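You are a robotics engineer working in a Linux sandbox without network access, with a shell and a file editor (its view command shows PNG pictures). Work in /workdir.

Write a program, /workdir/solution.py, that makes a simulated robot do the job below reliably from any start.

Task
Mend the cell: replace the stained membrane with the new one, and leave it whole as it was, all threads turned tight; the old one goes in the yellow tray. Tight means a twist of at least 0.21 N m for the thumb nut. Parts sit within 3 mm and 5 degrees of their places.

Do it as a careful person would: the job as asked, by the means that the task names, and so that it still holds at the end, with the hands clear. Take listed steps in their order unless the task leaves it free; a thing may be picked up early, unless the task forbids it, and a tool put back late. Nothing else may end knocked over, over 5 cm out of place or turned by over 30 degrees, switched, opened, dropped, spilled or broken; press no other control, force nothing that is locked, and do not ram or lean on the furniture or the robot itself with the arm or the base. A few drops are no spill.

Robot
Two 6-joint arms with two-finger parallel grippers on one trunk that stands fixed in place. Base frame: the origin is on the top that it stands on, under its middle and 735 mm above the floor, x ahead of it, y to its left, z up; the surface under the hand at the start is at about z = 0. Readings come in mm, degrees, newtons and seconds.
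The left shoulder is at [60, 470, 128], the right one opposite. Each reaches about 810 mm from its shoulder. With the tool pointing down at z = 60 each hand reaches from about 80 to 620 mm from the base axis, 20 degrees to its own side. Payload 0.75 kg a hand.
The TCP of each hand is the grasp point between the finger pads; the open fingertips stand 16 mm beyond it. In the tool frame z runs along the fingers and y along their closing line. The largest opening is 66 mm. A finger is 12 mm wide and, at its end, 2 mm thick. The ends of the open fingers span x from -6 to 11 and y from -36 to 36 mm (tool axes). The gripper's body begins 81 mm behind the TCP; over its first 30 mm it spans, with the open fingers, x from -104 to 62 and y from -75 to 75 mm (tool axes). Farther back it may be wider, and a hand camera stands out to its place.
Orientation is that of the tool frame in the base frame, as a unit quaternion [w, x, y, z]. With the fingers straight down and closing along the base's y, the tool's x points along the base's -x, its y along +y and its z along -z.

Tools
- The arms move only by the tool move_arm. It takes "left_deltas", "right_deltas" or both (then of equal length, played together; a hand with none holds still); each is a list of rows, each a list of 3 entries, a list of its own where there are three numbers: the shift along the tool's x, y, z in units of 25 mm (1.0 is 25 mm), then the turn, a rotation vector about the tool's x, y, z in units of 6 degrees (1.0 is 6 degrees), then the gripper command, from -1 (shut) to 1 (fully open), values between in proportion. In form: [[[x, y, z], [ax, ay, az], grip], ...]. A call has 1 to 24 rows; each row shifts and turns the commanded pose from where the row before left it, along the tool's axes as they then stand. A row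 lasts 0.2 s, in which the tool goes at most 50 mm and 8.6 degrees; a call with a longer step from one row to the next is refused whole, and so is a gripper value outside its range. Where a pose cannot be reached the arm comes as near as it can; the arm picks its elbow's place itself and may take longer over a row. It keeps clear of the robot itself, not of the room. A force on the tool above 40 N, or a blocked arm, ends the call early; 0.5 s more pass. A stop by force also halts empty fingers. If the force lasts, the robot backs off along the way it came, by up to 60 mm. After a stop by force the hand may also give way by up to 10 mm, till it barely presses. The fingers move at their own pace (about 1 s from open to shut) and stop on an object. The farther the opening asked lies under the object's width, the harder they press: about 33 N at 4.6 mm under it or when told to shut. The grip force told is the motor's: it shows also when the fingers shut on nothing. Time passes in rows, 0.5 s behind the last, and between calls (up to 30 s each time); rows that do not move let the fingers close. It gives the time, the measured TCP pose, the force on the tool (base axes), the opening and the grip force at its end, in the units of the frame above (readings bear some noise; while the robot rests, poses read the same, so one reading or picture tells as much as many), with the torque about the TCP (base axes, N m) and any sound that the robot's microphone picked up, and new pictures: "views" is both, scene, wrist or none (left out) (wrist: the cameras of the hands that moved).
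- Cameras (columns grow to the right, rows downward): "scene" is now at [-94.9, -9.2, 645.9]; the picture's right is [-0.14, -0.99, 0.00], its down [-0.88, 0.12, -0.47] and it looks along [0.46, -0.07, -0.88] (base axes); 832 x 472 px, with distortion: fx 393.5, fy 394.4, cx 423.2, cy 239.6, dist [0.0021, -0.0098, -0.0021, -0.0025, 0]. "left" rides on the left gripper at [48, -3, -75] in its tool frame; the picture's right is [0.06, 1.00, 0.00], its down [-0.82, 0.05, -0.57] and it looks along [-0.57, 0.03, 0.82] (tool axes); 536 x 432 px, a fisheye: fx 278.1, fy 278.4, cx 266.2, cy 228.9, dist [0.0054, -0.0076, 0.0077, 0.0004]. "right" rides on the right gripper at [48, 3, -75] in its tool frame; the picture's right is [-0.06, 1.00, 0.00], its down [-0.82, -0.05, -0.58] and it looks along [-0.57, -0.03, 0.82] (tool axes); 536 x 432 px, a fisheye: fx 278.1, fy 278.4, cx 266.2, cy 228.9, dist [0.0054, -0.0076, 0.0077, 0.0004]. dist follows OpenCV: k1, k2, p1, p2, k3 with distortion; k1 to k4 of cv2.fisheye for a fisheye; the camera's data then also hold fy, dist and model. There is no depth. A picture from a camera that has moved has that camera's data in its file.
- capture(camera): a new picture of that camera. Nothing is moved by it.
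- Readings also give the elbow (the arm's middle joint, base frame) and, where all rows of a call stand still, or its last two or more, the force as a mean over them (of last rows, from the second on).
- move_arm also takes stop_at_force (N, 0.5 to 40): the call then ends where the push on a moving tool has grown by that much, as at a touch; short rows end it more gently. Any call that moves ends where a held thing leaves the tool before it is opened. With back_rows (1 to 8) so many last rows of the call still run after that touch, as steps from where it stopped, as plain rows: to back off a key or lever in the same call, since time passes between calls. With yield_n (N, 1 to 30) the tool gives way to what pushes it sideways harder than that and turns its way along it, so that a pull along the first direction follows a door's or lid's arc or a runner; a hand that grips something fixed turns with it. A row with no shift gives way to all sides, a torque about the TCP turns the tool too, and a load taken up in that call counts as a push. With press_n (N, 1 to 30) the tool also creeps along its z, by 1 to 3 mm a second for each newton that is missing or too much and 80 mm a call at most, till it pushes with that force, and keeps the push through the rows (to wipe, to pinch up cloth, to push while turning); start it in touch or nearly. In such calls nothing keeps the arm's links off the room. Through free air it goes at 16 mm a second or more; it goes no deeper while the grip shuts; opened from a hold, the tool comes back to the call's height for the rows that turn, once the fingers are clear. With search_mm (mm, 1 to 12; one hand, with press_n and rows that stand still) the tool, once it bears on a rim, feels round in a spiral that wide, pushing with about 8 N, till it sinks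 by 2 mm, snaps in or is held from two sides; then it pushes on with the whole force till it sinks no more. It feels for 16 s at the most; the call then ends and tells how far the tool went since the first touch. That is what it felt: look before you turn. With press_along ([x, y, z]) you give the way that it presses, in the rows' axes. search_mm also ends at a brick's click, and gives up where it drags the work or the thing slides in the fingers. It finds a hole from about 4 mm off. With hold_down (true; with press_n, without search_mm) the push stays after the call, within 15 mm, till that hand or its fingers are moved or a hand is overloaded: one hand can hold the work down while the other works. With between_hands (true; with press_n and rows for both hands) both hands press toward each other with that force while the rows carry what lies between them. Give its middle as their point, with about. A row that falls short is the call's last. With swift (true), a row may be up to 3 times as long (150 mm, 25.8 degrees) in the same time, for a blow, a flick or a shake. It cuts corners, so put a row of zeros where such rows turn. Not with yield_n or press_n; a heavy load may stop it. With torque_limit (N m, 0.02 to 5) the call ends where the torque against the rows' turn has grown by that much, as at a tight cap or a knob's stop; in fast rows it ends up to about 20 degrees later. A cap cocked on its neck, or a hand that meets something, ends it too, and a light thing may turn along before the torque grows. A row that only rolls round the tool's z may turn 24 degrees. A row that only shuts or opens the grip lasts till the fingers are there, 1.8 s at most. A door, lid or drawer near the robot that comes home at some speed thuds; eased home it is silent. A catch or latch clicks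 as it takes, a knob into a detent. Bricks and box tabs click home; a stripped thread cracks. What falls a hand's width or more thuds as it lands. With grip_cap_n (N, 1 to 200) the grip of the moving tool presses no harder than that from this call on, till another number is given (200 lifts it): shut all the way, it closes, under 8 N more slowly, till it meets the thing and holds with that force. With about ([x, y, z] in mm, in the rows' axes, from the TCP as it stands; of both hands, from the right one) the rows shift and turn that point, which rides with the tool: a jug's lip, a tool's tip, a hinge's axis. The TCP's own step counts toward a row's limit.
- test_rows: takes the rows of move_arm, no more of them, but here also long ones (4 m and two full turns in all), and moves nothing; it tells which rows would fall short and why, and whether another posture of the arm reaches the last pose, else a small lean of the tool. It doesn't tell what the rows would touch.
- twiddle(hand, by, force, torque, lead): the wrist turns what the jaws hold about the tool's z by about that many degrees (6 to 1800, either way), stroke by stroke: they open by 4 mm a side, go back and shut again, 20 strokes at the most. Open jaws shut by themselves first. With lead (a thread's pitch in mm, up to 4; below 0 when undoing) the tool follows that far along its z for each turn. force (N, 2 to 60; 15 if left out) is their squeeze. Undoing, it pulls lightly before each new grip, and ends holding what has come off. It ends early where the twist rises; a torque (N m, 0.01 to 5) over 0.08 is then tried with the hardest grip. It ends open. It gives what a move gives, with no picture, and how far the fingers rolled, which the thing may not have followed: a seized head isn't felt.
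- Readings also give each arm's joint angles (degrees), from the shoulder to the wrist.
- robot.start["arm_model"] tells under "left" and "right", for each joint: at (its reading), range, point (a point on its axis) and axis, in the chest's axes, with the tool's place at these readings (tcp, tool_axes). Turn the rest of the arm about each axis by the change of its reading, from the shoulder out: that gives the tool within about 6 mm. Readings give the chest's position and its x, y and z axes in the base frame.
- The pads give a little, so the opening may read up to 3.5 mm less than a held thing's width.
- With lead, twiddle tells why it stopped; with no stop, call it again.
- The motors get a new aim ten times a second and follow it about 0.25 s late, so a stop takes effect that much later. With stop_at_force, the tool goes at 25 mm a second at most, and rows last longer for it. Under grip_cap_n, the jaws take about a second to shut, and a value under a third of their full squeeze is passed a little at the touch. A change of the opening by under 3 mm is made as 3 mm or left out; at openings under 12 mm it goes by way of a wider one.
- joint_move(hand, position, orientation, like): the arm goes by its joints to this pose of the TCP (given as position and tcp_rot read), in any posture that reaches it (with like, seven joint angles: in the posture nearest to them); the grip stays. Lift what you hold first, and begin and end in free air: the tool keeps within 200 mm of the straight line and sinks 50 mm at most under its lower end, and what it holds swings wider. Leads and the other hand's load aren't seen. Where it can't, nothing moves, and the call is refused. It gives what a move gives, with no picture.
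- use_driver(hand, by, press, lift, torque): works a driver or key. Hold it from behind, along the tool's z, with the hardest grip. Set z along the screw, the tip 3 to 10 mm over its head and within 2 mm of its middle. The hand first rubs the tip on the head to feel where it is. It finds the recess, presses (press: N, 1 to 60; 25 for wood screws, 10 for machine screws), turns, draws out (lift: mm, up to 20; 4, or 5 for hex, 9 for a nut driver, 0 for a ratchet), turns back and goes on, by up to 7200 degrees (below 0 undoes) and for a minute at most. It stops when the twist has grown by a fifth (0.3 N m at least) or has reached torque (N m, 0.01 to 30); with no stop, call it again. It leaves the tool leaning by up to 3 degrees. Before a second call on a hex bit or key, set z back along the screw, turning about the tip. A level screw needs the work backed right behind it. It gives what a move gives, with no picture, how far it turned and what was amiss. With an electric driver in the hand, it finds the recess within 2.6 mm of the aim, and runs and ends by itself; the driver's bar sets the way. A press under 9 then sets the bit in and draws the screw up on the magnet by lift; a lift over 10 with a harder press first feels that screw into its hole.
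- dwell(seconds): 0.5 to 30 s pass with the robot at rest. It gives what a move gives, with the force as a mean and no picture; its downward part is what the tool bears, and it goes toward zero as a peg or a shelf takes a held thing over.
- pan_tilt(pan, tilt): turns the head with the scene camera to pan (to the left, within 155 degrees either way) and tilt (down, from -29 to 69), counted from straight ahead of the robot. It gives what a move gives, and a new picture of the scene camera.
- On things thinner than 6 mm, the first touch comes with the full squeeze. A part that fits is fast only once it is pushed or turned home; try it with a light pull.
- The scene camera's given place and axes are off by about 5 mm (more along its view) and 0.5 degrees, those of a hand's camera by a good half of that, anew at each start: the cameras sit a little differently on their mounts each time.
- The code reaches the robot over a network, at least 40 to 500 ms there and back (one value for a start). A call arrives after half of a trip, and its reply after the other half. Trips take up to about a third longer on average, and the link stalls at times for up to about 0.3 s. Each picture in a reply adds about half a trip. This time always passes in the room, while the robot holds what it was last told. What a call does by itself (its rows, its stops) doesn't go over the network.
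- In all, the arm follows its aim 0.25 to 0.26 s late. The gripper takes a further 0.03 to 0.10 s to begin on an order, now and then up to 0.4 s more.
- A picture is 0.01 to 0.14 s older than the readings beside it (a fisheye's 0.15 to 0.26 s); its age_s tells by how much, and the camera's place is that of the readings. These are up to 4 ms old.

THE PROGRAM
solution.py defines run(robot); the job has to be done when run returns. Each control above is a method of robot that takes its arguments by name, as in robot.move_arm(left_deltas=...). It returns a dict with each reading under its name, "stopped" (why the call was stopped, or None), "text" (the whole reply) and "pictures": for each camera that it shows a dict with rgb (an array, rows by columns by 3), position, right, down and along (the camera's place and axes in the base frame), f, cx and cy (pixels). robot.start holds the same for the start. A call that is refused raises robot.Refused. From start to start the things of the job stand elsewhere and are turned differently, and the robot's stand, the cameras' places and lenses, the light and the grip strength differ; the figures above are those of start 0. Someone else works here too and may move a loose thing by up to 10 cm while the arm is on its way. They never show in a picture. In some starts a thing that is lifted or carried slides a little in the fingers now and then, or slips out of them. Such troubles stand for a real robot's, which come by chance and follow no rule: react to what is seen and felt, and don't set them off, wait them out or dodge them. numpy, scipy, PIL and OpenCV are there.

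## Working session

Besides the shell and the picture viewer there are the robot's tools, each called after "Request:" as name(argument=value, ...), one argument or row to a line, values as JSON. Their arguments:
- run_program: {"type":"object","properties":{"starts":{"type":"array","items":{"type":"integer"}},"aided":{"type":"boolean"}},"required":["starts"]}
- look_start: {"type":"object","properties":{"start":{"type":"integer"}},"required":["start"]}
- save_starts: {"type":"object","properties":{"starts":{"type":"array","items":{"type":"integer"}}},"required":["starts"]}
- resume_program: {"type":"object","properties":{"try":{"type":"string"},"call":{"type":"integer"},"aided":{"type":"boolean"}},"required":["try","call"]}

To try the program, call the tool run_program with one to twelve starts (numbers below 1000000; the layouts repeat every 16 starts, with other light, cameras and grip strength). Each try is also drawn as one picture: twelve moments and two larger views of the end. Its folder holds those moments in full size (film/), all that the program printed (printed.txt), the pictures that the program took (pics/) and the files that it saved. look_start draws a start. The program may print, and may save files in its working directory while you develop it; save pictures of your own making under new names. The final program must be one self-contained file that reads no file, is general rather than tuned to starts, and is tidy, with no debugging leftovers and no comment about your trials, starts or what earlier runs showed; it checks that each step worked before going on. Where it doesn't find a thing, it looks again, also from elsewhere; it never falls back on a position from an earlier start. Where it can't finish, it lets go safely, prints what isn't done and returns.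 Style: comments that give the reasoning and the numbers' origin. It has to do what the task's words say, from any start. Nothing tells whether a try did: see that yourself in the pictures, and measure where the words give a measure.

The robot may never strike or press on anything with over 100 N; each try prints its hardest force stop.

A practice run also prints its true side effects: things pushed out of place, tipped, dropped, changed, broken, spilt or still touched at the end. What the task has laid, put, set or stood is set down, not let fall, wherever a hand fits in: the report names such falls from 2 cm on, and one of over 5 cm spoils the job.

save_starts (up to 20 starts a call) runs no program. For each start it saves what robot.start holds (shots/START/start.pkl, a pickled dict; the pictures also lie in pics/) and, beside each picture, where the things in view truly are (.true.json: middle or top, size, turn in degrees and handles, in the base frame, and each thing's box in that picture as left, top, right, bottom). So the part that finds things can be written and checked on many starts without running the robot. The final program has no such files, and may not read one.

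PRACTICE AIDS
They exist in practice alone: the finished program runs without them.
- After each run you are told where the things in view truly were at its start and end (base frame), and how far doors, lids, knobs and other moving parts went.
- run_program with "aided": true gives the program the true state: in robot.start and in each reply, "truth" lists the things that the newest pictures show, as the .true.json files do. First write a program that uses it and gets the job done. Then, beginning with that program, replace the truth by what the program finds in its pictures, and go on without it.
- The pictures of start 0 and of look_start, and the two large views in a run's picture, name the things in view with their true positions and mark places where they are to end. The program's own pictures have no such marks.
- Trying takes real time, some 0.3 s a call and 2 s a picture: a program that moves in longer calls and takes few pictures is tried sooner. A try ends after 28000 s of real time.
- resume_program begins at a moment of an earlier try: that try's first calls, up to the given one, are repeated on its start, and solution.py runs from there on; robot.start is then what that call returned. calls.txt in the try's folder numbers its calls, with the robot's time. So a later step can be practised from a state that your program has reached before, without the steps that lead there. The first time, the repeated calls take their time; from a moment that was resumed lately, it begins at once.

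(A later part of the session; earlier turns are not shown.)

Request:
run_program(
  starts=[32,33,34,35,36,38,39,40,42,44,46,47],
  aided=true,
)

```text
start 32: the program ran to its end; ended at 1333 s after 603 calls; force stops 0; side effects: none; picture: runs/029_start32/film.png
truly, at the start (base frame, mm): new membrane middle [153.0, 152.0, 21.0], turned -56.0 degrees; seal frame middle [310.0, -65.0, 51.0], turned -90.0 degrees; feed spacer middle [310.0, -65.0, 57.0], turned -90.0 degrees; cover block middle [310.0, -65.0, 69.0], turned -90.0 degrees; clamp plate middle [310.0, -65.0, 81.0], turned -90.0 degrees; thumb nut middle [310.0, -13.0, 93.0], turned -90.0 degrees; thumb nut middle [310.0, -117.0, 93.0], turned -90.0 degrees; stained membrane middle [310.0, -65.0, 45.0], turned -90.0 degrees; yellow tray inside top [230.0, -300.0, 4.0], turned -90.0 degrees; cell leaflet middle [488.0, -63.0, 133.0], turned -89.0 degrees; membrane rest middle [153.0, 152.0, 9.0], turned -56.0 degrees; tray middle [230.0, -300.0, 14.0], turned -90.0 degrees; oxygen stem middle [319.0, -600.0, 53.0], turned 90.0 degrees; model leaflet middle [620.0, -391.0, 133.0], turned 0.0 degrees; oxygen stem middle [255.0, -600.0, 53.0], turned 90.0 degrees; oxygen stem middle [382.0, -600.0, 53.0], turned 90.0 degrees
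truly, at the end (base frame, mm): new membrane middle [310.0, -64.0, 45.0], turned -90.0 degrees; seal frame middle [309.0, -64.0, 51.0], turned -90.0 degrees; feed spacer middle [309.0, -65.0, 57.0], turned -90.0 degrees; cover block middle [310.0, -64.0, 69.0], turned -90.0 degrees; clamp plate middle [309.0, -66.0, 81.0], turned -90.0 degrees; thumb nut middle [310.0, -13.0, 93.0], turned -119.0 degrees; thumb nut middle [209.0, -147.0, 9.0], turned -81.0 degrees; stained membrane middle [234.0, -299.0, 7.0], turned -90.0 degrees; yellow tray inside top [227.0, -298.0, 4.0], turned -90.0 degrees; tray middle [227.0, -298.0, 14.0], turned -90.0 degrees; desiccant pot middle [300.0, 470.0, 10.0], turned 175.0 degrees; membrane rest middle [153.0, 152.0, 9.0], turned -56.0 degrees; oxygen stem middle [255.0, -600.0, 53.0], turned 90.0 degrees; oxygen stem middle [319.0, -600.0, 53.0], turned 90.0 degrees; oxygen stem middle [382.0, -600.0, 53.0], turned 90.0 degrees; brown sample box right front ear middle [456.0, 415.0, 2.0], turned to -0.0 degrees (shut 90.0, open 0.0)
truly, parts that move: brown sample box right front ear turns from 90 (shut) to 0 (open) degrees: -0 at the start, -0 to -0 on the way, -0 at the end; brown sample box inner wall turns from 90 (shut) to 0 (open) degrees: 0 at the start, 0 to 0 on the way, 0 at the end
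[435 943] Trouble while trying to screw on the first thumb nut: the first thumb nut has been moved.
[440 956] Trouble while trying to screw on the first thumb nut: the right hand does not reach that pose.
[528 1200] Trouble while trying to screw on the second thumb nut: the right hand is held up on its way down.
[538 1215] Trouble while trying to screw on the second thumb nut: the fingers do not get down beside the second thumb nut.
[548 1233] Trouble while trying to screw on the second thumb nut: the fingers do not get down beside the second thumb nut.
[558 1250] Trouble while trying to screw on the second thumb nut: the fingers do not get down beside the second thumb nut.
[568 1268] Trouble while trying to screw on the second thumb nut: the fingers do not get down beside the second thumb nut.
[578 1286] Trouble while trying to screw on the second thumb nut: the fingers do not get down beside the second thumb nut.
[588 1304] Trouble while trying to screw on the second thumb nut: the fingers do not get down beside the second thumb nut.
[598 1322] Trouble while trying to screw on the second thumb nut: the fingers do not get down beside the second thumb nut.
[603 1333] Not done: screw on the second thumb nut; tighten the first thumb nut; tighten the second thumb nut; see that the stained membrane is still in the tray; take the hands away.

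start 33: the program ran to its end; ended at 1433 s after 639 calls; force stops 0; side effects: none; picture: runs/029_start33/film.png
truly, at the start (base frame, mm): new membrane middle [93.0, 150.0, 21.0], turned -86.0 degrees; seal frame middle [260.0, 35.0, 51.0], turned -90.0 degrees; feed spacer middle [260.0, 35.0, 57.0], turned -90.0 degrees; cover block middle [260.0, 35.0, 69.0], turned -90.0 degrees; clamp plate middle [260.0, 35.0, 81.0], turned -90.0 degrees; thumb nut middle [260.0, 87.0, 93.0], turned -90.0 degrees; thumb nut middle [260.0, -17.0, 93.0], turned -90.0 degrees; stained membrane middle [260.0, 35.0, 45.0], turned -90.0 degrees; yellow tray inside top [180.0, -200.0, 4.0], turned -90.0 degrees; cell leaflet middle [454.0, 35.0, 133.0], turned -90.0 degrees; tray middle [180.0, -200.0, 14.0], turned -90.0 degrees; model leaflet middle [570.0, -291.0, 133.0], turned 0.0 degrees; membrane rest middle [93.0, 150.0, 9.0], turned -86.0 degrees; box leaflet middle [570.0, 362.0, 133.0], turned -180.0 degrees; oxygen stem middle [332.0, -500.0, 53.0], turned 90.0 degrees; oxygen stem middle [269.0, -500.0, 53.0], turned 90.0 degrees
truly, at the end (base frame, mm): new membrane middle [260.0, 36.0, 45.0], turned -90.0 degrees; seal frame middle [259.0, 36.0, 51.0], turned -90.0 degrees; feed spacer middle [260.0, 35.0, 57.0], turned -90.0 degrees; cover block middle [260.0, 35.0, 69.0], turned -90.0 degrees; clamp plate middle [259.0, 36.0, 81.0], turned -90.0 degrees; thumb nut middle [260.0, 87.0, 93.0], turned -175.0 degrees; thumb nut middle [260.0, -17.0, 93.0], turned -130.0 degrees; stained membrane middle [183.0, -193.0, 7.0], turned -90.0 degrees; yellow tray inside top [180.0, -200.0, 4.0], turned -90.0 degrees; oxygen stem middle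 [205.0, -500.0, 53.0], turned 90.0 degrees; oxygen stem middle [269.0, -500.0, 53.0], turned 90.0 degrees; oxygen stem middle [332.0, -500.0, 53.0], turned 90.0 degrees; tray middle [180.0, -200.0, 14.0], turned -90.0 degrees; oxygen stem middle [395.0, -500.0, 53.0], turned 90.0 degrees; spacer tube middle [202.0, -580.0, 44.0], turned 0.0 degrees; membrane rest middle [93.0, 150.0, 9.0], turned -86.0 degrees
truly, parts that move: brown sample box right front ear turns from 90 (shut) to 0 (open) degrees: -0 at the start, -0 to -0 on the way, -0 at the end; brown sample box inner wall turns from 90 (shut) to 0 (open) degrees: 0 at the start, 0 to 0 on the way, 0 at the end
[205 405] Trouble while trying to take off the feed spacer: stopped in row 6 (left hand): the held thing left the tool; the commanded pose is now the measured one.
[639 1433] The cell is mended.

start 34: the program ran to its end; ended at 1289 s after 553 calls; force stops 0; side effects: none; picture: runs/029_start34/film.png
truly, at the start (base frame, mm): new membrane middle [132.0, 50.0, 21.0], turned -59.0 degrees; seal frame middle [310.0, -65.0, 51.0], turned -90.0 degrees; feed spacer middle [310.0, -65.0, 57.0], turned -90.0 degrees; cover block middle [310.0, -65.0, 69.0], turned -90.0 degrees; clamp plate middle [310.0, -65.0, 81.0], turned -90.0 degrees; thumb nut middle [310.0, -13.0, 93.0], turned -90.0 degrees; thumb nut middle [310.0, -117.0, 93.0], turned -90.0 degrees; stained membrane middle [310.0, -65.0, 45.0], turned -90.0 degrees; yellow tray inside top [230.0, -300.0, 4.0], turned -90.0 degrees; cell leaflet middle [506.0, -63.0, 133.0], turned -91.0 degrees; membrane rest middle [132.0, 50.0, 9.0], turned -59.0 degrees; tray middle [230.0, -300.0, 14.0], turned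 -90.0 degrees; oxygen stem middle [318.0, -600.0, 53.0], turned 90.0 degrees; oxygen stem middle [255.0, -600.0, 53.0], turned 90.0 degrees; oxygen stem middle [382.0, -600.0, 53.0], turned 90.0 degrees; model leaflet middle [620.0, -391.0, 133.0], turned 0.0 degrees
truly, at the end (base frame, mm): new membrane middle [309.0, -65.0, 45.0], turned -90.0 degrees; seal frame middle [310.0, -65.0, 51.0], turned -90.0 degrees; feed spacer middle [310.0, -65.0, 57.0], turned -90.0 degrees; cover block middle [310.0, -65.0, 69.0], turned -90.0 degrees; clamp plate middle [310.0, -66.0, 81.0], turned -90.0 degrees; thumb nut middle [310.0, -13.0, 93.0], turned -137.0 degrees; thumb nut middle [204.0, -85.0, 9.0], turned -78.0 degrees; stained membrane middle [231.0, -297.0, 7.0], turned -90.0 degrees; yellow tray inside top [226.0, -300.0, 4.0], turned -90.0 degrees; tray middle [226.0, -300.0, 14.0], turned -90.0 degrees; desiccant pot middle [300.0, 470.0, 10.0], turned 175.0 degrees; oxygen stem middle [255.0, -600.0, 53.0], turned 90.0 degrees; oxygen stem middle [318.0, -600.0, 53.0], turned 90.0 degrees; brown sample box right front ear middle [456.0, 414.0, 2.0], turned to -0.0 degrees (shut 90.0, open 0.0); powder tin middle [300.0, 590.0, 10.0], turned -170.0 degrees; oxygen stem middle [382.0, -600.0, 53.0], turned 90.0 degrees
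truly, parts that move: brown sample box right front ear turns from 90 (shut) to 0 (open) degrees: -0 at the start, -0 to -0 on the way, -0 at the end; brown sample box inner wall turns from 90 (shut) to 0 (open) degrees: 0 at the start, 0 to 0 on the way, 0 at the end
[478 1142] Trouble while trying to screw on the second thumb nut: the second thumb nut has been moved.
[488 1164] Trouble while trying to screw on the second thumb nut: the fingers do not get down beside the second thumb nut.
[498 1183] Trouble while trying to screw on the second thumb nut: the fingers do not get down beside the second thumb nut.
[508 1202] Trouble while trying to screw on the second thumb nut: the fingers do not get down beside the second thumb nut.
[518 1221] Trouble while trying to screw on the second thumb nut: the fingers do not get down beside the second thumb nut.
[528 1240] Trouble while trying to screw on the second thumb nut: the fingers do not get down beside the second thumb nut.
[538 1259] Trouble while trying to screw on the second thumb nut: the fingers do not get down beside the second thumb nut.
[548 1277] Trouble while trying to screw on the second thumb nut: the fingers do not get down beside the second thumb nut.
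[553 1289] Not done: screw on the second thumb nut; tighten the first thumb nut; tighten the second thumb nut; see that the stained membrane is still in the tray; take the hands away.

start 35: the program ran to its end; ended at 1471 s after 652 calls; force stops 0; side effects: none; picture: runs/029_start35/film.png
truly, at the start (base frame, mm): new membrane middle [215.0, 335.0, 21.0], turned -109.0 degrees; seal frame middle [260.0, 85.0, 51.0], turned -90.0 degrees; feed spacer middle [260.0, 85.0, 57.0], turned -90.0 degrees; cover block middle [260.0, 85.0, 69.0], turned -90.0 degrees; clamp plate middle [260.0, 85.0, 81.0], turned -90.0 degrees; thumb nut middle [260.0, 137.0, 93.0], turned -90.0 degrees; thumb nut middle [260.0, 33.0, 93.0], turned -90.0 degrees; stained membrane middle [260.0, 85.0, 45.0], turned -90.0 degrees; yellow tray inside top [180.0, -150.0, 4.0], turned -90.0 degrees; cell leaflet middle [454.0, 85.0, 133.0], turned -90.0 degrees; tray middle [180.0, -150.0, 14.0], turned -90.0 degrees; membrane rest middle [215.0, 335.0, 9.0], turned -109.0 degrees; model leaflet middle [570.0, -241.0, 133.0], turned 0.0 degrees; box leaflet middle [570.0, 412.0, 133.0], turned -180.0 degrees
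truly, at the end (base frame, mm): new membrane middle [259.0, 86.0, 45.0], turned -90.0 degrees; seal frame middle [260.0, 86.0, 51.0], turned -90.0 degrees; feed spacer middle [260.0, 85.0, 57.0], turned -90.0 degrees; cover block middle [260.0, 85.0, 69.0], turned -90.0 degrees; clamp plate middle [259.0, 85.0, 81.0], turned -90.0 degrees; thumb nut middle [260.0, 137.0, 93.0], turned 171.0 degrees; thumb nut middle [260.0, 33.0, 93.0], turned -173.0 degrees; stained membrane middle [170.0, -140.0, 7.0], turned -89.0 degrees; yellow tray inside top [176.0, -149.0, 4.0], turned -90.0 degrees; oxygen stem middle [205.0, -450.0, 53.0], turned 90.0 degrees; oxygen stem middle [269.0, -450.0, 53.0], turned 90.0 degrees; membrane rest middle [215.0, 335.0, 9.0], turned -109.0 degrees; oxygen stem middle [332.0, -450.0, 53.0], turned 90.0 degrees; spacer tube middle [202.0, -530.0, 44.0], turned 0.0 degrees; spacer tube middle [251.0, -530.0, 44.0], turned 0.0 degrees; oxygen stem middle [395.0, -450.0, 53.0], turned 90.0 degrees
truly, parts that move: brown sample box right front ear turns from 90 (shut) to 0 (open) degrees: -0 at the start, -0 to -0 on the way, -0 at the end
[150 301] Trouble while trying to take off the clamp plate: stopped in row 12 (left hand): the held thing left the tool; the commanded pose is now the measured one.
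[652 1471] The cell is mended.

start 36: the program ran to its end; ended at 1678 s after 628 calls; force stops 0; side effects: none; picture: runs/029_start36/film.png
truly, at the start (base frame, mm): new membrane middle [223.0, 315.0, 21.0], turned -102.0 degrees; seal frame middle [310.0, 35.0, 51.0], turned -90.0 degrees; feed spacer middle [310.0, 35.0, 57.0], turned -90.0 degrees; cover block middle [310.0, 35.0, 69.0], turned -90.0 degrees; clamp plate middle [310.0, 35.0, 81.0], turned -90.0 degrees; thumb nut middle [310.0, 87.0, 93.0], turned -90.0 degrees; thumb nut middle [310.0, -17.0, 93.0], turned -90.0 degrees; stained membrane middle [310.0, 35.0, 45.0], turned -90.0 degrees; yellow tray inside top [230.0, -200.0, 4.0], turned -90.0 degrees; tray middle [230.0, -200.0, 14.0], turned -90.0 degrees; cell leaflet middle [504.0, 35.0, 133.0], turned -90.0 degrees; membrane rest middle [223.0, 315.0, 9.0], turned -102.0 degrees; model leaflet middle [620.0, -291.0, 133.0], turned 0.0 degrees; box leaflet middle [620.0, 362.0, 133.0], turned -180.0 degrees; oxygen stem middle [319.0, -500.0, 53.0], turned 90.0 degrees; oxygen stem middle [382.0, -500.0, 53.0], turned 90.0 degrees
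truly, at the end (base frame, mm): new membrane middle [310.0, 36.0, 45.0], turned -90.0 degrees; seal frame middle [310.0, 35.0, 51.0], turned -90.0 degrees; feed spacer middle [310.0, 36.0, 57.0], turned -90.0 degrees; cover block middle [310.0, 36.0, 69.0], turned -90.0 degrees; clamp plate middle [309.0, 36.0, 81.0], turned -90.0 degrees; thumb nut middle [310.0, 87.0, 93.0], turned 50.0 degrees; thumb nut middle [310.0, -17.0, 93.0], turned -108.0 degrees; stained membrane middle [231.0, -203.0, 7.0], turned -90.0 degrees; yellow tray inside top [230.0, -200.0, 4.0], turned -90.0 degrees; membrane rest middle [223.0, 315.0, 9.0], turned -102.0 degrees; oxygen stem middle [255.0, -500.0, 53.0], turned 90.0 degrees; oxygen stem middle [319.0, -500.0, 53.0], turned 90.0 degrees; tray middle [230.0, -200.0, 14.0], turned -90.0 degrees; oxygen stem middle [382.0, -500.0, 53.0], turned 90.0 degrees; spacer tube middle [252.0, -580.0, 44.0], turned 0.0 degrees; spacer tube middle [301.0, -580.0, 44.0], turned 0.0 degrees
truly, parts that move: brown sample box right front ear turns from 90 (shut) to 0 (open) degrees: -0 at the start, -0 to -0 on the way, -0 at the end; brown sample box inner wall turns from 90 (shut) to 0 (open) degrees: 0 at the start, 0 to 0 on the way, 0 at the end
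[628 1678] The cell is mended.

start 38: the program ran to its end; ended at 1520 s after 627 calls; force stops 0; side effects: none; picture: runs/029_start38/film.png
truly, at the start (base frame, mm): new membrane middle [246.0, 262.0, 21.0], turned -94.0 degrees; seal frame middle [310.0, 35.0, 51.0], turned -90.0 degrees; feed spacer middle [310.0, 35.0, 57.0], turned -90.0 degrees; cover block middle [310.0, 35.0, 69.0], turned -90.0 degrees; clamp plate middle [310.0, 35.0, 81.0], turned -90.0 degrees; thumb nut middle [310.0, 87.0, 93.0], turned -90.0 degrees; thumb nut middle [310.0, -17.0, 93.0], turned -90.0 degrees; stained membrane middle [310.0, 35.0, 45.0], turned -90.0 degrees; yellow tray inside top [230.0, -200.0, 4.0], turned -90.0 degrees; cell leaflet middle [481.0, 36.0, 133.0], turned -92.0 degrees; membrane rest middle [246.0, 262.0, 9.0], turned -94.0 degrees; tray middle [230.0, -200.0, 14.0], turned -90.0 degrees; model leaflet middle [620.0, -291.0, 133.0], turned 0.0 degrees; box leaflet middle [620.0, 362.0, 133.0], turned -180.0 degrees; brown sample box right front ear middle [456.0, 515.0, 2.0], turned to -0.0 degrees (shut 90.0, open 0.0)
truly, at the end (base frame, mm): new membrane middle [311.0, 34.0, 45.0], turned -90.0 degrees; seal frame middle [310.0, 36.0, 51.0], turned -90.0 degrees; feed spacer middle [309.0, 35.0, 57.0], turned -90.0 degrees; cover block middle [309.0, 36.0, 69.0], turned -90.0 degrees; clamp plate middle [309.0, 36.0, 81.0], turned -90.0 degrees; thumb nut middle [310.0, 87.0, 93.0], turned -176.0 degrees; thumb nut middle [310.0, -17.0, 93.0], turned -109.0 degrees; stained membrane middle [226.0, -196.0, 7.0], turned -91.0 degrees; yellow tray inside top [226.0, -200.0, 4.0], turned -90.0 degrees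; oxygen stem middle [255.0, -500.0, 53.0], turned 90.0 degrees; membrane rest middle [246.0, 262.0, 9.0], turned -94.0 degrees; oxygen stem middle [319.0, -500.0, 53.0], turned 90.0 degrees; tray middle [226.0, -200.0, 14.0], turned -90.0 degrees; oxygen stem middle [382.0, -500.0, 53.0], turned 90.0 degrees; spacer tube middle [252.0, -580.0, 44.0], turned 0.0 degrees; spacer tube middle [301.0, -580.0, 44.0], turned 0.0 degrees
truly, parts that move: brown sample box right front ear turns from 90 (shut) to 0 (open) degrees: -0 at the start, -0 to -0 on the way, -0 at the end; brown sample box inner wall turns from 90 (shut) to 0 (open) degrees: 0 at the start, 0 to 0 on the way, 0 at the end
[627 1520] The cell is mended.

start 39: the program ran to its end; ended at 1527 s after 604 calls; force stops 0; side effects: none; picture: runs/029_start39/film.png
truly, at the start (base frame, mm): new membrane middle [162.0, 220.0, 21.0], turned -77.0 degrees; seal frame middle [260.0, 35.0, 51.0], turned -90.0 degrees; feed spacer middle [260.0, 35.0, 57.0], turned -90.0 degrees; cover block middle [260.0, 35.0, 69.0], turned -90.0 degrees; clamp plate middle [260.0, 35.0, 81.0], turned -90.0 degrees; thumb nut middle [260.0, 87.0, 93.0], turned -90.0 degrees; thumb nut middle [260.0, -17.0, 93.0], turned -90.0 degrees; stained membrane middle [260.0, 35.0, 45.0], turned -90.0 degrees; yellow tray inside top [180.0, -200.0, 4.0], turned -90.0 degrees; cell leaflet middle [454.0, 35.0, 133.0], turned -90.0 degrees; tray middle [180.0, -200.0, 14.0], turned -90.0 degrees; membrane rest middle [162.0, 220.0, 9.0], turned -77.0 degrees; model leaflet middle [570.0, -284.0, 133.0], turned 0.0 degrees; box leaflet middle [570.0, 362.0, 133.0], turned -180.0 degrees; oxygen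 stem middle [332.0, -500.0, 53.0], turned 90.0 degrees; oxygen stem middle [269.0, -500.0, 53.0], turned 90.0 degrees
truly, at the end (base frame, mm): new membrane middle [259.0, 36.0, 45.0], turned -90.0 degrees; seal frame middle [259.0, 36.0, 51.0], turned -90.0 degrees; feed spacer middle [260.0, 35.0, 57.0], turned -90.0 degrees; cover block middle [260.0, 35.0, 69.0], turned -90.0 degrees; clamp plate middle [259.0, 36.0, 81.0], turned -90.0 degrees; thumb nut middle [260.0, 87.0, 93.0], turned -172.0 degrees; thumb nut middle [260.0, -17.0, 93.0], turned -136.0 degrees; stained membrane middle [181.0, -194.0, 7.0], turned -90.0 degrees; yellow tray inside top [180.0, -200.0, 4.0], turned -90.0 degrees; oxygen stem middle [205.0, -500.0, 53.0], turned 90.0 degrees; oxygen stem middle [269.0, -500.0, 53.0], turned 90.0 degrees; membrane rest middle [162.0, 220.0, 9.0], turned -77.0 degrees; tray middle [180.0, -200.0, 14.0], turned -90.0 degrees; oxygen stem middle [332.0, -500.0, 53.0], turned 90.0 degrees; oxygen stem middle [395.0, -500.0, 53.0], turned 90.0 degrees; spacer tube middle [202.0, -580.0, 44.0], turned 0.0 degrees
truly, parts that move: brown sample box right front ear turns from 90 (shut) to 0 (open) degrees: -0 at the start, -0 to -0 on the way, -0 at the end; brown sample box inner wall turns from 90 (shut) to 0 (open) degrees: 0 at the start, 0 to 0 on the way, 0 at the end
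[604 1527] The cell is mended.

start 40: the program ran to its end; ended at 1437 s after 659 calls; force stops 0; side effects: none; picture: runs/029_start40/film.png
truly, at the start (base frame, mm): new membrane middle [185.0, 268.0, 21.0], turned -68.0 degrees; seal frame middle [310.0, 35.0, 51.0], turned -90.0 degrees; feed spacer middle [310.0, 35.0, 57.0], turned -90.0 degrees; cover block middle [310.0, 35.0, 69.0], turned -90.0 degrees; clamp plate middle [310.0, 35.0, 81.0], turned -90.0 degrees; thumb nut middle [310.0, 87.0, 93.0], turned -90.0 degrees; thumb nut middle [310.0, -17.0, 93.0], turned -90.0 degrees; stained membrane middle [310.0, 35.0, 45.0], turned -90.0 degrees; yellow tray inside top [230.0, -200.0, 4.0], turned -90.0 degrees; tray middle [230.0, -200.0, 14.0], turned -90.0 degrees; cell leaflet middle [504.0, 35.0, 133.0], turned -90.0 degrees; membrane rest middle [185.0, 268.0, 9.0], turned -68.0 degrees; box leaflet middle [620.0, 361.0, 133.0], turned -180.0 degrees; brown sample box right front ear middle [456.0, 514.0, 2.0], turned to -0.0 degrees (shut 90.0, open 0.0); desiccant pot middle [300.0, 570.0, 10.0], turned 175.0 degrees; brown sample box right side middle [558.0, 514.0, 2.0], turned to -0.0 degrees (shut 90.0, open 0.0)
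truly, at the end (base frame, mm): new membrane middle [310.0, 35.0, 45.0], turned -90.0 degrees; seal frame middle [309.0, 35.0, 51.0], turned -90.0 degrees; feed spacer middle [311.0, 34.0, 57.0], turned -90.0 degrees; cover block middle [309.0, 35.0, 69.0], turned -90.0 degrees; clamp plate middle [310.0, 34.0, 81.0], turned -90.0 degrees; thumb nut middle [310.0, 87.0, 93.0], turned -179.0 degrees; thumb nut middle [310.0, -17.0, 93.0], turned -128.0 degrees; stained membrane middle [235.0, -195.0, 7.0], turned -89.0 degrees; yellow tray inside top [229.0, -200.0, 4.0], turned -90.0 degrees; oxygen stem middle [255.0, -500.0, 53.0], turned 90.0 degrees; membrane rest middle [185.0, 268.0, 9.0], turned -68.0 degrees; oxygen stem middle [318.0, -500.0, 53.0], turned 90.0 degrees; tray middle [229.0, -200.0, 14.0], turned -90.0 degrees; oxygen stem middle [382.0, -500.0, 53.0], turned 90.0 degrees; spacer tube middle [252.0, -580.0, 44.0], turned 0.0 degrees; spacer tube middle [301.0, -580.0, 44.0], turned 0.0 degrees
truly, parts that move: brown sample box right front ear turns from 90 (shut) to 0 (open) degrees: -0 at the start, -0 to -0 on the way, -0 at the end; brown sample box right side turns from 90 (shut) to 0 (open) degrees: -0 at the start, -0 to -0 on the way, -0 at the end; brown sample box inner wall turns from 90 (shut) to 0 (open) degrees: 0 at the start, 0 to 0 on the way, 0 at the end
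[427 879] Trouble while trying to put on the clamp plate: the fingers do not get down beside the clamp plate.
[437 897] Trouble while trying to put on the clamp plate: the fingers do not get down beside the clamp plate.
[447 915] Trouble while trying to put on the clamp plate: the fingers do not get down beside the clamp plate.
[457 933] Trouble while trying to put on the clamp plate: the fingers do not get down beside the clamp plate.
[659 1437] The cell is mended.

start 42: the program ran to its end; ended at 1601 s after 678 calls; force stops 0; side effects: none; picture: runs/029_start42/film.png
truly, at the start (base frame, mm): new membrane middle [117.0, 100.0, 21.0], turned -81.0 degrees; seal frame middle [310.0, -65.0, 51.0], turned -90.0 degrees; feed spacer middle [310.0, -65.0, 57.0], turned -90.0 degrees; cover block middle [310.0, -65.0, 69.0], turned -90.0 degrees; clamp plate middle [310.0, -65.0, 81.0], turned -90.0 degrees; thumb nut middle [310.0, -13.0, 93.0], turned -90.0 degrees; thumb nut middle [310.0, -117.0, 93.0], turned -90.0 degrees; stained membrane middle [310.0, -65.0, 45.0], turned -90.0 degrees; yellow tray inside top [230.0, -300.0, 4.0], turned -90.0 degrees; cell leaflet middle [504.0, -65.0, 133.0], turned -90.0 degrees; membrane rest middle [117.0, 100.0, 9.0], turned -81.0 degrees; tray middle [230.0, -300.0, 14.0], turned -90.0 degrees; model leaflet middle [620.0, -391.0, 133.0], turned 0.0 degrees; oxygen stem middle [319.0, -600.0, 53.0], turned 90.0 degrees; oxygen stem middle [255.0, -600.0, 53.0], turned 90.0 degrees; oxygen stem middle [382.0, -600.0, 53.0], turned 90.0 degrees
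truly, at the end (base frame, mm): new membrane middle [310.0, -65.0, 45.0], turned -90.0 degrees; seal frame middle [310.0, -65.0, 51.0], turned -90.0 degrees; feed spacer middle [309.0, -64.0, 57.0], turned -90.0 degrees; cover block middle [310.0, -66.0, 69.0], turned -90.0 degrees; clamp plate middle [310.0, -65.0, 81.0], turned -90.0 degrees; thumb nut middle [310.0, -13.0, 93.0], turned -121.0 degrees; thumb nut middle [310.0, -117.0, 93.0], turned -126.0 degrees; stained membrane middle [230.0, -299.0, 7.0], turned -90.0 degrees; yellow tray inside top [225.0, -300.0, 4.0], turned -90.0 degrees; tray middle [225.0, -300.0, 14.0], turned -90.0 degrees; desiccant pot middle [300.0, 470.0, 10.0], turned 175.0 degrees; oxygen stem middle [255.0, -600.0, 53.0], turned 90.0 degrees; oxygen stem middle [319.0, -600.0, 53.0], turned 90.0 degrees; membrane rest middle [117.0, 100.0, 9.0], turned -81.0 degrees; powder tin middle [300.0, 590.0, 10.0], turned -170.0 degrees; brown sample box right front ear middle [456.0, 415.0, 2.0], turned to -0.0 degrees (shut 90.0, open 0.0)
truly, parts that move: brown sample box right front ear turns from 90 (shut) to 0 (open) degrees: -0 at the start, -0 to -0 on the way, -0 at the end; brown sample box inner wall turns from 90 (shut) to 0 (open) degrees: 0 at the start, 0 to 0 on the way, 0 at the end; brown sample box wall top turns from 90 (shut) to 0 (open) degrees: -0 at the start, -0 to -0 on the way, -0 at the end
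[515 1230] Trouble while trying to screw on the second thumb nut: the fingers do not get down beside the second thumb nut.
[525 1249] Trouble while trying to screw on the second thumb nut: the fingers do not get down beside the second thumb nut.
[535 1268] Trouble while trying to screw on the second thumb nut: the fingers do not get down beside the second thumb nut.
[545 1287] Trouble while trying to screw on the second thumb nut: the fingers do not get down beside the second thumb nut.
[555 1305] Trouble while trying to screw on the second thumb nut: the fingers do not get down beside the second thumb nut.
[565 1324] Trouble while trying to screw on the second thumb nut: the fingers do not get down beside the second thumb nut.
[678 1601] The cell is mended.

start 44: the program ran to its end; ended at 153 s after 64 calls; force stops 0; side effects: none; picture: runs/029_start44/film.png
truly, at the start (base frame, mm): new membrane middle [113.0, 222.0, 21.0], turned -122.0 degrees; seal frame middle [310.0, 85.0, 51.0], turned -90.0 degrees; feed spacer middle [310.0, 85.0, 57.0], turned -90.0 degrees; cover block middle [310.0, 85.0, 69.0], turned -90.0 degrees; clamp plate middle [310.0, 85.0, 81.0], turned -90.0 degrees; thumb nut middle [310.0, 137.0, 93.0], turned -90.0 degrees; thumb nut middle [310.0, 33.0, 93.0], turned -90.0 degrees; stained membrane middle [310.0, 85.0, 45.0], turned -90.0 degrees; yellow tray inside top [230.0, -150.0, 4.0], turned -90.0 degrees; tray middle [230.0, -150.0, 14.0], turned -90.0 degrees; cell leaflet middle [529.0, 86.0, 133.0], turned -90.0 degrees; membrane rest middle [113.0, 222.0, 9.0], turned -122.0 degrees; box leaflet middle [620.0, 412.0, 133.0], turned -180.0 degrees; model leaflet middle [620.0, -241.0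, 133.0], turned 0.0 degrees; brown sample box right front ear middle [456.0, 565.0, 2.0], turned to -0.0 degrees (shut 90.0, open 0.0); oxygen stem middle [319.0, -450.0, 53.0], turned 90.0 degrees
truly, at the end (base frame, mm): new membrane middle [113.0, 222.0, 21.0], turned -122.0 degrees; seal frame middle [310.0, 85.0, 51.0], turned -90.0 degrees; feed spacer middle [310.0, 85.0, 57.0], turned -90.0 degrees; cover block middle [310.0, 85.0, 69.0], turned -90.0 degrees; clamp plate middle [310.0, 85.0, 81.0], turned -90.0 degrees; thumb nut middle [310.0, 137.0, 93.0], turned -90.0 degrees; thumb nut middle [310.0, 33.0, 93.0], turned -90.0 degrees; stained membrane middle [310.0, 85.0, 45.0], turned -90.0 degrees; yellow tray inside top [230.0, -150.0, 4.0], turned -90.0 degrees; oxygen stem middle [255.0, -450.0, 53.0], turned 90.0 degrees; oxygen stem middle [319.0, -450.0, 53.0], turned 90.0 degrees; membrane rest middle [113.0, 222.0, 9.0], turned -122.0 degrees; oxygen stem middle [382.0, -450.0, 53.0], turned 90.0 degrees; spacer tube middle [252.0, -530.0, 44.0], turned 0.0 degrees; spacer tube middle [301.0, -530.0, 44.0], turned 0.0 degrees; tray middle [230.0, -150.0, 14.0], turned -90.0 degrees
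truly, parts that move: brown sample box right front ear turns from 90 (shut) to 0 (open) degrees: -0 at the start, -0 to -0 on the way, -0 at the end
[8 24] Trouble while trying to find the cell, the tray and the new membrane: the new membrane is not to be seen.
[16 42] Trouble while trying to find the cell, the tray and the new membrane: the new membrane is not to be seen.
[24 60] Trouble while trying to find the cell, the tray and the new membrane: the new membrane is not to be seen.
[32 79] Trouble while trying to find the cell, the tray and the new membrane: the new membrane is not to be seen.
[40 98] Trouble while trying to find the cell, the tray and the new membrane: the new membrane is not to be seen.
[48 116] Trouble while trying to find the cell, the tray and the new membrane: the new membrane is not to be seen.
[56 136] Trouble while trying to find the cell, the tray and the new membrane: the new membrane is not to be seen.
[64 153] Trouble while trying to find the cell, the tray and the new membrane: the new membrane is not to be seen.
[64 153] Not done: find the cell, the tray and the new membrane; take off the first thumb nut; take off the second thumb nut; take off the clamp plate; take off the cover block; take off the feed spacer; take off the seal frame; lay the stained membrane in the tray; put on the new membrane; put on the seal frame; put on the feed spacer; put on the cover block; put on the clamp plate; screw on the first thumb nut; screw on the second thumb nut; tighten the first thumb nut; tighten the second thumb nut; see that the stained membrane is still in the tray; take the hands away.

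start 46: the program ran to its end; ended at 1088 s after 541 calls; force stops 0; side effects: none; picture: runs/029_start46/film.png
truly, at the start (base frame, mm): new membrane middle [237.0, 323.0, 21.0], turned -117.0 degrees; seal frame middle [310.0, 35.0, 51.0], turned -90.0 degrees; feed spacer middle [310.0, 35.0, 57.0], turned -90.0 degrees; cover block middle [310.0, 35.0, 69.0], turned -90.0 degrees; clamp plate middle [310.0, 35.0, 81.0], turned -90.0 degrees; thumb nut middle [310.0, 87.0, 93.0], turned -90.0 degrees; thumb nut middle [310.0, -17.0, 93.0], turned -90.0 degrees; stained membrane middle [310.0, 35.0, 45.0], turned -90.0 degrees; yellow tray inside top [230.0, -200.0, 4.0], turned -90.0 degrees; cell leaflet middle [491.0, 37.0, 133.0], turned -91.0 degrees; membrane rest middle [237.0, 323.0, 9.0], turned -117.0 degrees; tray middle [230.0, -200.0, 14.0], turned -90.0 degrees; model leaflet middle [620.0, -291.0, 133.0], turned 0.0 degrees; box leaflet middle [620.0, 361.0, 133.0], turned -180.0 degrees; brown sample box right front ear middle [456.0, 514.0, 2.0], turned to -0.0 degrees (shut 90.0, open 0.0); desiccant pot middle [300.0, 570.0, 10.0], turned 175.0 degrees
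truly, at the end (base frame, mm): new membrane middle [309.0, 36.0, 45.0], turned -90.0 degrees; seal frame middle [310.0, 35.0, 51.0], turned -90.0 degrees; feed spacer middle [310.0, 34.0, 57.0], turned -90.0 degrees; cover block middle [309.0, 36.0, 69.0], turned -90.0 degrees; clamp plate middle [310.0, 36.0, 81.0], turned -90.0 degrees; thumb nut middle [209.0, 132.0, 9.0], turned -155.0 degrees; thumb nut middle [209.0, -59.0, 9.0], turned -79.0 degrees; stained membrane middle [228.0, -193.0, 7.0], turned -90.0 degrees; yellow tray inside top [230.0, -200.0, 4.0], turned -90.0 degrees; oxygen stem middle [255.0, -500.0, 53.0], turned 90.0 degrees; membrane rest middle [237.0, 323.0, 9.0], turned -117.0 degrees; oxygen stem middle [318.0, -500.0, 53.0], turned 90.0 degrees; tray middle [230.0, -200.0, 14.0], turned -90.0 degrees; oxygen stem middle [382.0, -500.0, 53.0], turned 90.0 degrees; spacer tube middle [252.0, -580.0, 44.0], turned 0.0 degrees; spacer tube middle [301.0, -580.0, 44.0], turned 0.0 degrees
truly, parts that move: brown sample box right front ear turns from 90 (shut) to 0 (open) degrees: -0 at the start, -0 to -0 on the way, -0 at the end; brown sample box inner wall turns from 90 (shut) to 0 (open) degrees: 0 at the start, 0 to 0 on the way, 0 at the end
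[423 870] Trouble while trying to put on the clamp plate: the fingers do not get down beside the clamp plate.
[466 960] Trouble while trying to screw on the first thumb nut: the fingers do not get down beside the first thumb nut.
[476 977] Trouble while trying to screw on the first thumb nut: the fingers do not get down beside the first thumb nut.
[486 994] Trouble while trying to screw on the first thumb nut: the fingers do not get down beside the first thumb nut.
[496 1010] Trouble while trying to screw on the first thumb nut: the fingers do not get down beside the first thumb nut.
[506 1027] Trouble while trying to screw on the first thumb nut: the fingers do not get down beside the first thumb nut.
[516 1043] Trouble while trying to screw on the first thumb nut: the fingers do not get down beside the first thumb nut.
[526 1060] Trouble while trying to screw on the first thumb nut: the fingers do not get down beside the first thumb nut.
[536 1077] Trouble while trying to screw on the first thumb nut: the fingers do not get down beside the first thumb nut.
[541 1088] Not done: screw on the first thumb nut; screw on the second thumb nut; tighten the first thumb nut; tighten the second thumb nut; see that the stained membrane is still in the tray; take the hands away.

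start 47: the program ran to its end; ended at 103 s after 48 calls; force stops 0; side effects: none; picture: runs/029_start47/film.png
truly, at the start (base frame, mm): new membrane middle [109.0, 206.0, 21.0], turned -75.0 degrees; seal frame middle [310.0, 85.0, 51.0], turned -90.0 degrees; feed spacer middle [310.0, 85.0, 57.0], turned -90.0 degrees; cover block middle [310.0, 85.0, 69.0], turned -90.0 degrees; clamp plate middle [310.0, 85.0, 81.0], turned -90.0 degrees; thumb nut middle [310.0, 137.0, 93.0], turned -90.0 degrees; thumb nut middle [310.0, 33.0, 93.0], turned -90.0 degrees; stained membrane middle [310.0, 85.0, 45.0], turned -90.0 degrees; yellow tray inside top [230.0, -150.0, 4.0], turned -90.0 degrees; cell leaflet middle [490.0, 88.0, 133.0], turned -91.0 degrees; tray middle [230.0, -150.0, 14.0], turned -90.0 degrees; membrane rest middle [109.0, 206.0, 9.0], turned -75.0 degrees; model leaflet middle [620.0, -241.0, 133.0], turned 0.0 degrees; box leaflet middle [620.0, 411.0, 133.0], turned -180.0 degrees; oxygen stem middle [318.0, -450.0, 53.0], turned 90.0 degrees; oxygen stem middle [382.0, -450.0, 53.0], turned 90.0 degrees
truly, at the end (base frame, mm): new membrane middle [109.0, 206.0, 21.0], turned -75.0 degrees; seal frame middle [310.0, 85.0, 51.0], turned -90.0 degrees; feed spacer middle [310.0, 85.0, 57.0], turned -90.0 degrees; cover block middle [310.0, 85.0, 69.0], turned -90.0 degrees; clamp plate middle [310.0, 85.0, 81.0], turned -90.0 degrees; thumb nut middle [310.0, 137.0, 93.0], turned -90.0 degrees; thumb nut middle [310.0, 33.0, 93.0], turned -90.0 degrees; stained membrane middle [310.0, 85.0, 45.0], turned -90.0 degrees; yellow tray inside top [230.0, -150.0, 4.0], turned -90.0 degrees; oxygen stem middle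 [255.0, -450.0, 53.0], turned 90.0 degrees; oxygen stem middle [318.0, -450.0, 53.0], turned 90.0 degrees; oxygen stem middle [382.0, -450.0, 53.0], turned 90.0 degrees; membrane rest middle [109.0, 206.0, 9.0], turned -75.0 degrees; spacer tube middle [252.0, -530.0, 44.0], turned 0.0 degrees; spacer tube middle [301.0, -530.0, 44.0], turned 0.0 degrees; tray middle [230.0, -150.0, 14.0], turned -90.0 degrees
[6 17] Trouble while trying to find the cell, the tray and the new membrane: the cell is not to be seen.
[12 29] Trouble while trying to find the cell, the tray and the new membrane: the cell is not to be seen.
[18 41] Trouble while trying to find the cell, the tray and the new membrane: the cell is not to be seen.
[24 54] Trouble while trying to find the cell, the tray and the new membrane: the cell is not to be seen.
[30 66] Trouble while trying to find the cell, the tray and the new membrane: the cell is not to be seen.
[36 78] Trouble while trying to find the cell, the tray and the new membrane: the cell is not to be seen.
[42 90] Trouble while trying to find the cell, the tray and the new membrane: the cell is not to be seen.
[48 103] Trouble while trying to find the cell, the tray and the new membrane: the cell is not to be seen.
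[48 103] Not done: find the cell, the tray and the new membrane; take off the first thumb nut; take off the second thumb nut; take off the clamp plate; take off the cover block; take off the feed spacer; take off the seal frame; lay the stained membrane in the tray; put on the new membrane; put on the seal frame; put on the feed spacer; put on the cover block; put on the clamp plate; screw on the first thumb nut; screw on the second thumb nut; tighten the first thumb nut; tighten the second thumb nut; see that the stained membrane is still in the tray; take the hands away.
```

```bash
cd /workdir; grep -n "settle" runs/029_start46/log.txt | cut -c1-150 | awk 'NR%2==0' | head -50; echo; grep -n -B12 -A3 "PRINT Trouble" runs/029_start46/log.txt | sed -n 18,50p | cut -c1-200
```

```text
65:[82 167]   settle True 1 err [ 0.1 -0.8 -1.2] [-0.3  0.   0.4] trim [0. 0. 3.] [0. 0. 0.]
117:[142 282]   settle True 2 err [0.6 0.4 1.1] [ 0.4  0.  -0.4] trim [-1.  -1.5  1.1] [0.1 0.4 0.1]
129:[166 331]   settle True 1 err [ 0.7 -0.5 -1.9] [ 0.7 -0.4  0.2] trim [0.9 0.1 4.6] [-0.8 -0.3  0.3]
143:[188 374]   settle True 2 err [-0.7  0.6 -0.8] [0.2 0.1 0.1] trim [0.8 0.2 2.4] [-0.2 -0.5  0.5]
157:[211 421]   settle True 2 err [ 0.3  0.5 -0.6] [ 0.1 -0.1 -0.1] trim [ 0.9 -0.1  1.9] [-0.1 -0.4  0.4]
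171:[233 467]   settle True 1 err [ 0.2  0.4 -1.4] [ 0.1 -0.2 -0. ] trim [ 1.1 -0.7  3.1] [-0.4 -0.2  0.4]
183:[254 508]   settle True 2 err [-0.2 -0.3 -0.7] [-0.   0.1 -0.1] trim [ 0.8 -3.   2.4] [-0.7  0.   0.6]
196:[278 552]   settle True 2 err [ 0.1 -0.5 -0.2] [-0.1  0.1 -0.1] trim [ 0.6 -2.1 -0.7] [ 0.1  0.3 -0.1]
209:[301 596]   settle False 3 err [-0.2  0.1  3. ] [-0.3 -0.2  0.1] trim [ 1.4 -0.3  5.3] [-0.7 -0.6  0.4]
229:[326 654]   settle True 3 err [0.6 0.1 0.3] [-0.2 -0.1  0.1] trim [ 0.6 -0.8  0. ] [-0.  -0.6  0.4]
236:[337 678]   settle True 3 err [ 0.2 -0.2  1.8] [-0.1  0.  -0.2] trim [ 1.5 -1.5  4.3] [-0.9 -0.7  0.4]
256:[364 738]   settle True 1 err [-0.2  0.   1.8] [-0.1  0.2  0.1] trim [ 1.7 -0.6  0.6] [-0.4 -0.7  0.5]
275:[390 798]   settle True 3 err [ 0.7  0.  -0.2] [ 0.1 -0.1 -0.1] trim [ 0.3 -0.6  0.6] [-0.2 -0.5  0.5]
282:[402 825]   settle True 4 err [ 0.1 -0.3  0.7] [-0.2 -0.  -0. ] trim [ 1.  -0.9  7. ] [-1.  -0.9  0.4]
307:[435 894]   settle True 3 err [-0.7  0.6 -0. ] [ 0.1 -0.1 -0. ] trim [ 0.9 -1.1 -0.2] [-0.2 -0.6  0.4]
314:[446 918]   settle True 2 err [ 0.6  0.  -0.8] [0.  0.1 0. ] trim [ 2.2 -2.4  7.9] [-1.4 -0.9  0.5]
340:[476 977]   settle False 1 err [-2.6 -1.9 -8.3] [0.2 0.5 0.1] trim [ 2.9 -2.2  7.9] [-0.9 -0.7  0.6]
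356:[496 1010]   settle False 1 err [-2.5 -0.9 -9.7] [0.3 0.4 0.1] trim [ 2.9 -2.2  7.9] [-0.9 -0.7  0.6]
372:[516 1043]   settle False 1 err [ -2.5  -2.  -10.7] [0.  0.4 0.1] trim [ 2.9 -2.2  7.9] [-0.9 -0.7  0.6]
388:[536 1077]   settle False 1 err [ -3.5  -0.8 -10.8] [ 0.2  0.5 -0.1] trim [ 2.9 -2.2  7.9] [-0.9 -0.7  0.6]

321-[452 936]     play 12 held [ 0.4 -0.3 82.3] [-0.1  0.   0. ] F [-4.8  7.  -2.2] M [-0.08  0.03  0.03]
322-[453 939]     play 12 held [-0.7 -0.7 78.2] [ 0.2 -0.2 -0.2] F [ 0.6 -2.1 -2.7] M [ 0.03 -0.08  0.07]
323-[453 939]   shake 78 [ 0.07 -0.85]
324-[454 942]   lower 1 [-0.  -0.5  1.1] [-0.1 -0.1 -0.1] F [ 1.1 -2.2 -2.1]
325-[456 944]   jaws 66 -> 66.1 0.1 at [311.9  37.4  96.8] F [-2.9  2.6 -4.1] Mz 0.09
326-[458 946]   look thing OK q 0.80 n 90 chi 3 [ 1.  -0.1 -0.3] [0.1 0.3 0.1] [312.3  35.5  76.7]
327-[458 946] STEP 13 screw on the first thumb nut
328-[460 950]   spot first thumb nut 0.70 (0.13) [210.5 132.9   1.2] yaw -0.0 z 0 true [209.0, 132.0] z0.0 yaw -155.0 tilt 0
329-[460 950]   look thing OK q 0.84 n 50 chi 0 [ 0.1 -0.1  0.1] [0.  0.1 0. ] [210.7 132.9   0.1]
330-[462 953]   look thing OK q 0.85 n 50 chi 0 [-0.4 -0.2  0.1] [ 0.  -0.1  0. ] [210.8 132.5   0.1]
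331-[464 955]   look thing OK q 0.78 n 50 chi 0 [0.  0.1 0.1] [ 0.  -0.2 -0. ] [210.7 132.5   0.1]
332-[466 960]   settle False 1 err [-2.2 -0.6 -8.1] [0.4 0.5 0.1] trim [ 2.9 -2.2  7.9] [-0.9 -0.7  0.6]
333:[466 960] PRINT Trouble while trying to screw on the first thumb nut: the fingers do not get down beside the first thumb nut.
334-[466 960] RECOVER after 
335-[467 961]   jaws 54.0 -> 54.0 0.2 at [212.9 133.2  30.6] F [-0.7  0.8 -0.2] Mz 0.0
336-[470 967]   spot first thumb nut 0.68 (0.14) [210.6 133.2   1.2] yaw 0.0 z 0 true [209.0, 132.0] z0.0 yaw -155.0 tilt 0
337-[470 967]   look thing OK q 0.83 n 50 chi 0 [ 0.  -0.   0.1] [-0.  0.  0.] [210.6 133.2   0.1]
338-[472 970]   look thing OK q 0.82 n 50 chi 0 [-0.7 -0.1  0.1] [ 0.  -0.1  0. ] [210.7 132.5   0.1]
339-[474 972]   look thing OK q 0.78 n 50 chi 0 [-0.  -0.3  0.1] [ 0.  -0.2 -0. ] [211.  132.5   0.1]
340-[476 977]   settle False 1 err [-2.6 -1.9 -8.3] [0.2 0.5 0.1] trim [ 2.9 -2.2  7.9] [-0.9 -0.7  0.6]
341:[476 977] PRINT Trouble while trying to screw on the first thumb nut: the fingers do not get down beside the first thumb nut.
342-[476 977] RECOVER after 
343-[477 978]   jaws 54.0 -> 54.0 0.1 at [213.6 134.4  30.8] F [-0.8  1.   0.1] Mz -0.03
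344-[480 984]   spot first thumb nut 0.68 (0.16) [210.7 132.8   1.1] yaw 0.0 z 0 true [209.0, 132.0] z0.0 yaw -155.0 tilt 0
345-[480 984]   look thing OK q 0.84 n 50 chi 0 [ 0.  -0.   0.1] [0. 0. 0.] [210.8 132.8   0.1]
346-[482 987]   look thing OK q 0.83 n 50 chi 0 [-0.2 -0.   0.1] [ 0.  -0.1  0. ] [210.8 132.6   0.1]
347-[484 989]   look thing OK q 0.79 n 50 chi 0 [-0.2  0.  -0. ] [ 0.  -0.2  0. ] [210.8 132.4  -0. ]
348-[486 994]   settle False 1 err [-1.8 -1.3 -9.3] [ 0.1  0.3 -0.2] trim [ 2.9 -2.2  7.9] [-0.9 -0.7  0.6]
349:[486 994] PRINT Trouble while trying to screw on the first thumb nut: the fingers do not get down beside the first thumb nut.
350-[486 994] RECOVER after 
351-[487 995]   jaws 54.0 -> 54.0 0.1 at [212.4 133.5  31.9] F [-0.1 -0.2 -2. ] Mz 0.08
352-[490 1000]   spot first thumb nut 0.69 (0.13) [210.7 132.9   1.1] yaw 0.0 z 0 true [209.0, 132.0] z0.0 yaw -155.0 tilt 0
353-[490 1000]   look thing OK q 0.84 n 50 chi 0 [0.  0.  0.1] [-0.  0.  0.] [210.6 132.9   0.1]
```

```bash
cd /workdir; grep spot runs/029_start44/log.txt | head -6 | cut -c1-200; grep spot runs/029_start47/log.txt | head -4| cut -c1-200; ls runs/029_start44/pics | head; ls runs/029_start47/pics | head
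```

```text
[3 8]   spot cell 0.56 (0.30) [316.8  87.4   0.2] yaw 90.4 z 0 
[4 10]   spot yellow tray 0.67 (0.00) [ 235.7 -147.    -0.3] yaw 90.1 z 0 true [230.0, -150.0] z0.0 yaw -90.0 tilt 0
[5 13]   spot new membrane 0.07 (0.05) [ 540.5 -345.1   18.2] yaw -0.4 z 18 true [113.0, 222.0] z18.0 yaw -122.0 tilt 0
[6 16]   spot new membrane 0.15 (0.11) [ 558.  -347.6   18.3] yaw -0.6 z 18 true [113.0, 222.0] z18.0 yaw -122.0 tilt 0
[7 20]   spot new membrane 0.11 (0.10) [ 593.  -349.9   19. ] yaw 0.5 z 18 true [113.0, 222.0] z18.0 yaw -122.0 tilt 0
[11 26]   spot cell 0.57 (0.30) [316.9  87.6  -0. ] yaw 90.4 z 0 
[3 8]   spot cell 0.30 (0.17) [307.1  79.3  -2.3] yaw 90.1 z 0 
[4 11]   spot cell 0.31 (0.17) [309.5  80.9  -2.4] yaw 90.2 z 0 
[5 14]   spot cell 0.29 (0.14) [304.7  78.4  -2.6] yaw 89.8 z 0 
[9 20]   spot cell 0.30 (0.18) [307.   79.7  -2.3] yaw 90.2 z 0 
000_left.json
000_left.png
000_right.json
000_right.png
000_scene.json
000_scene.png
004_scene.json
004_scene.png
005_scene.json
005_scene.png
000_left.json
000_left.png
000_right.json
000_right.png
000_scene.json
000_scene.png
004_scene.json
004_scene.png
005_scene.json
005_scene.png
```

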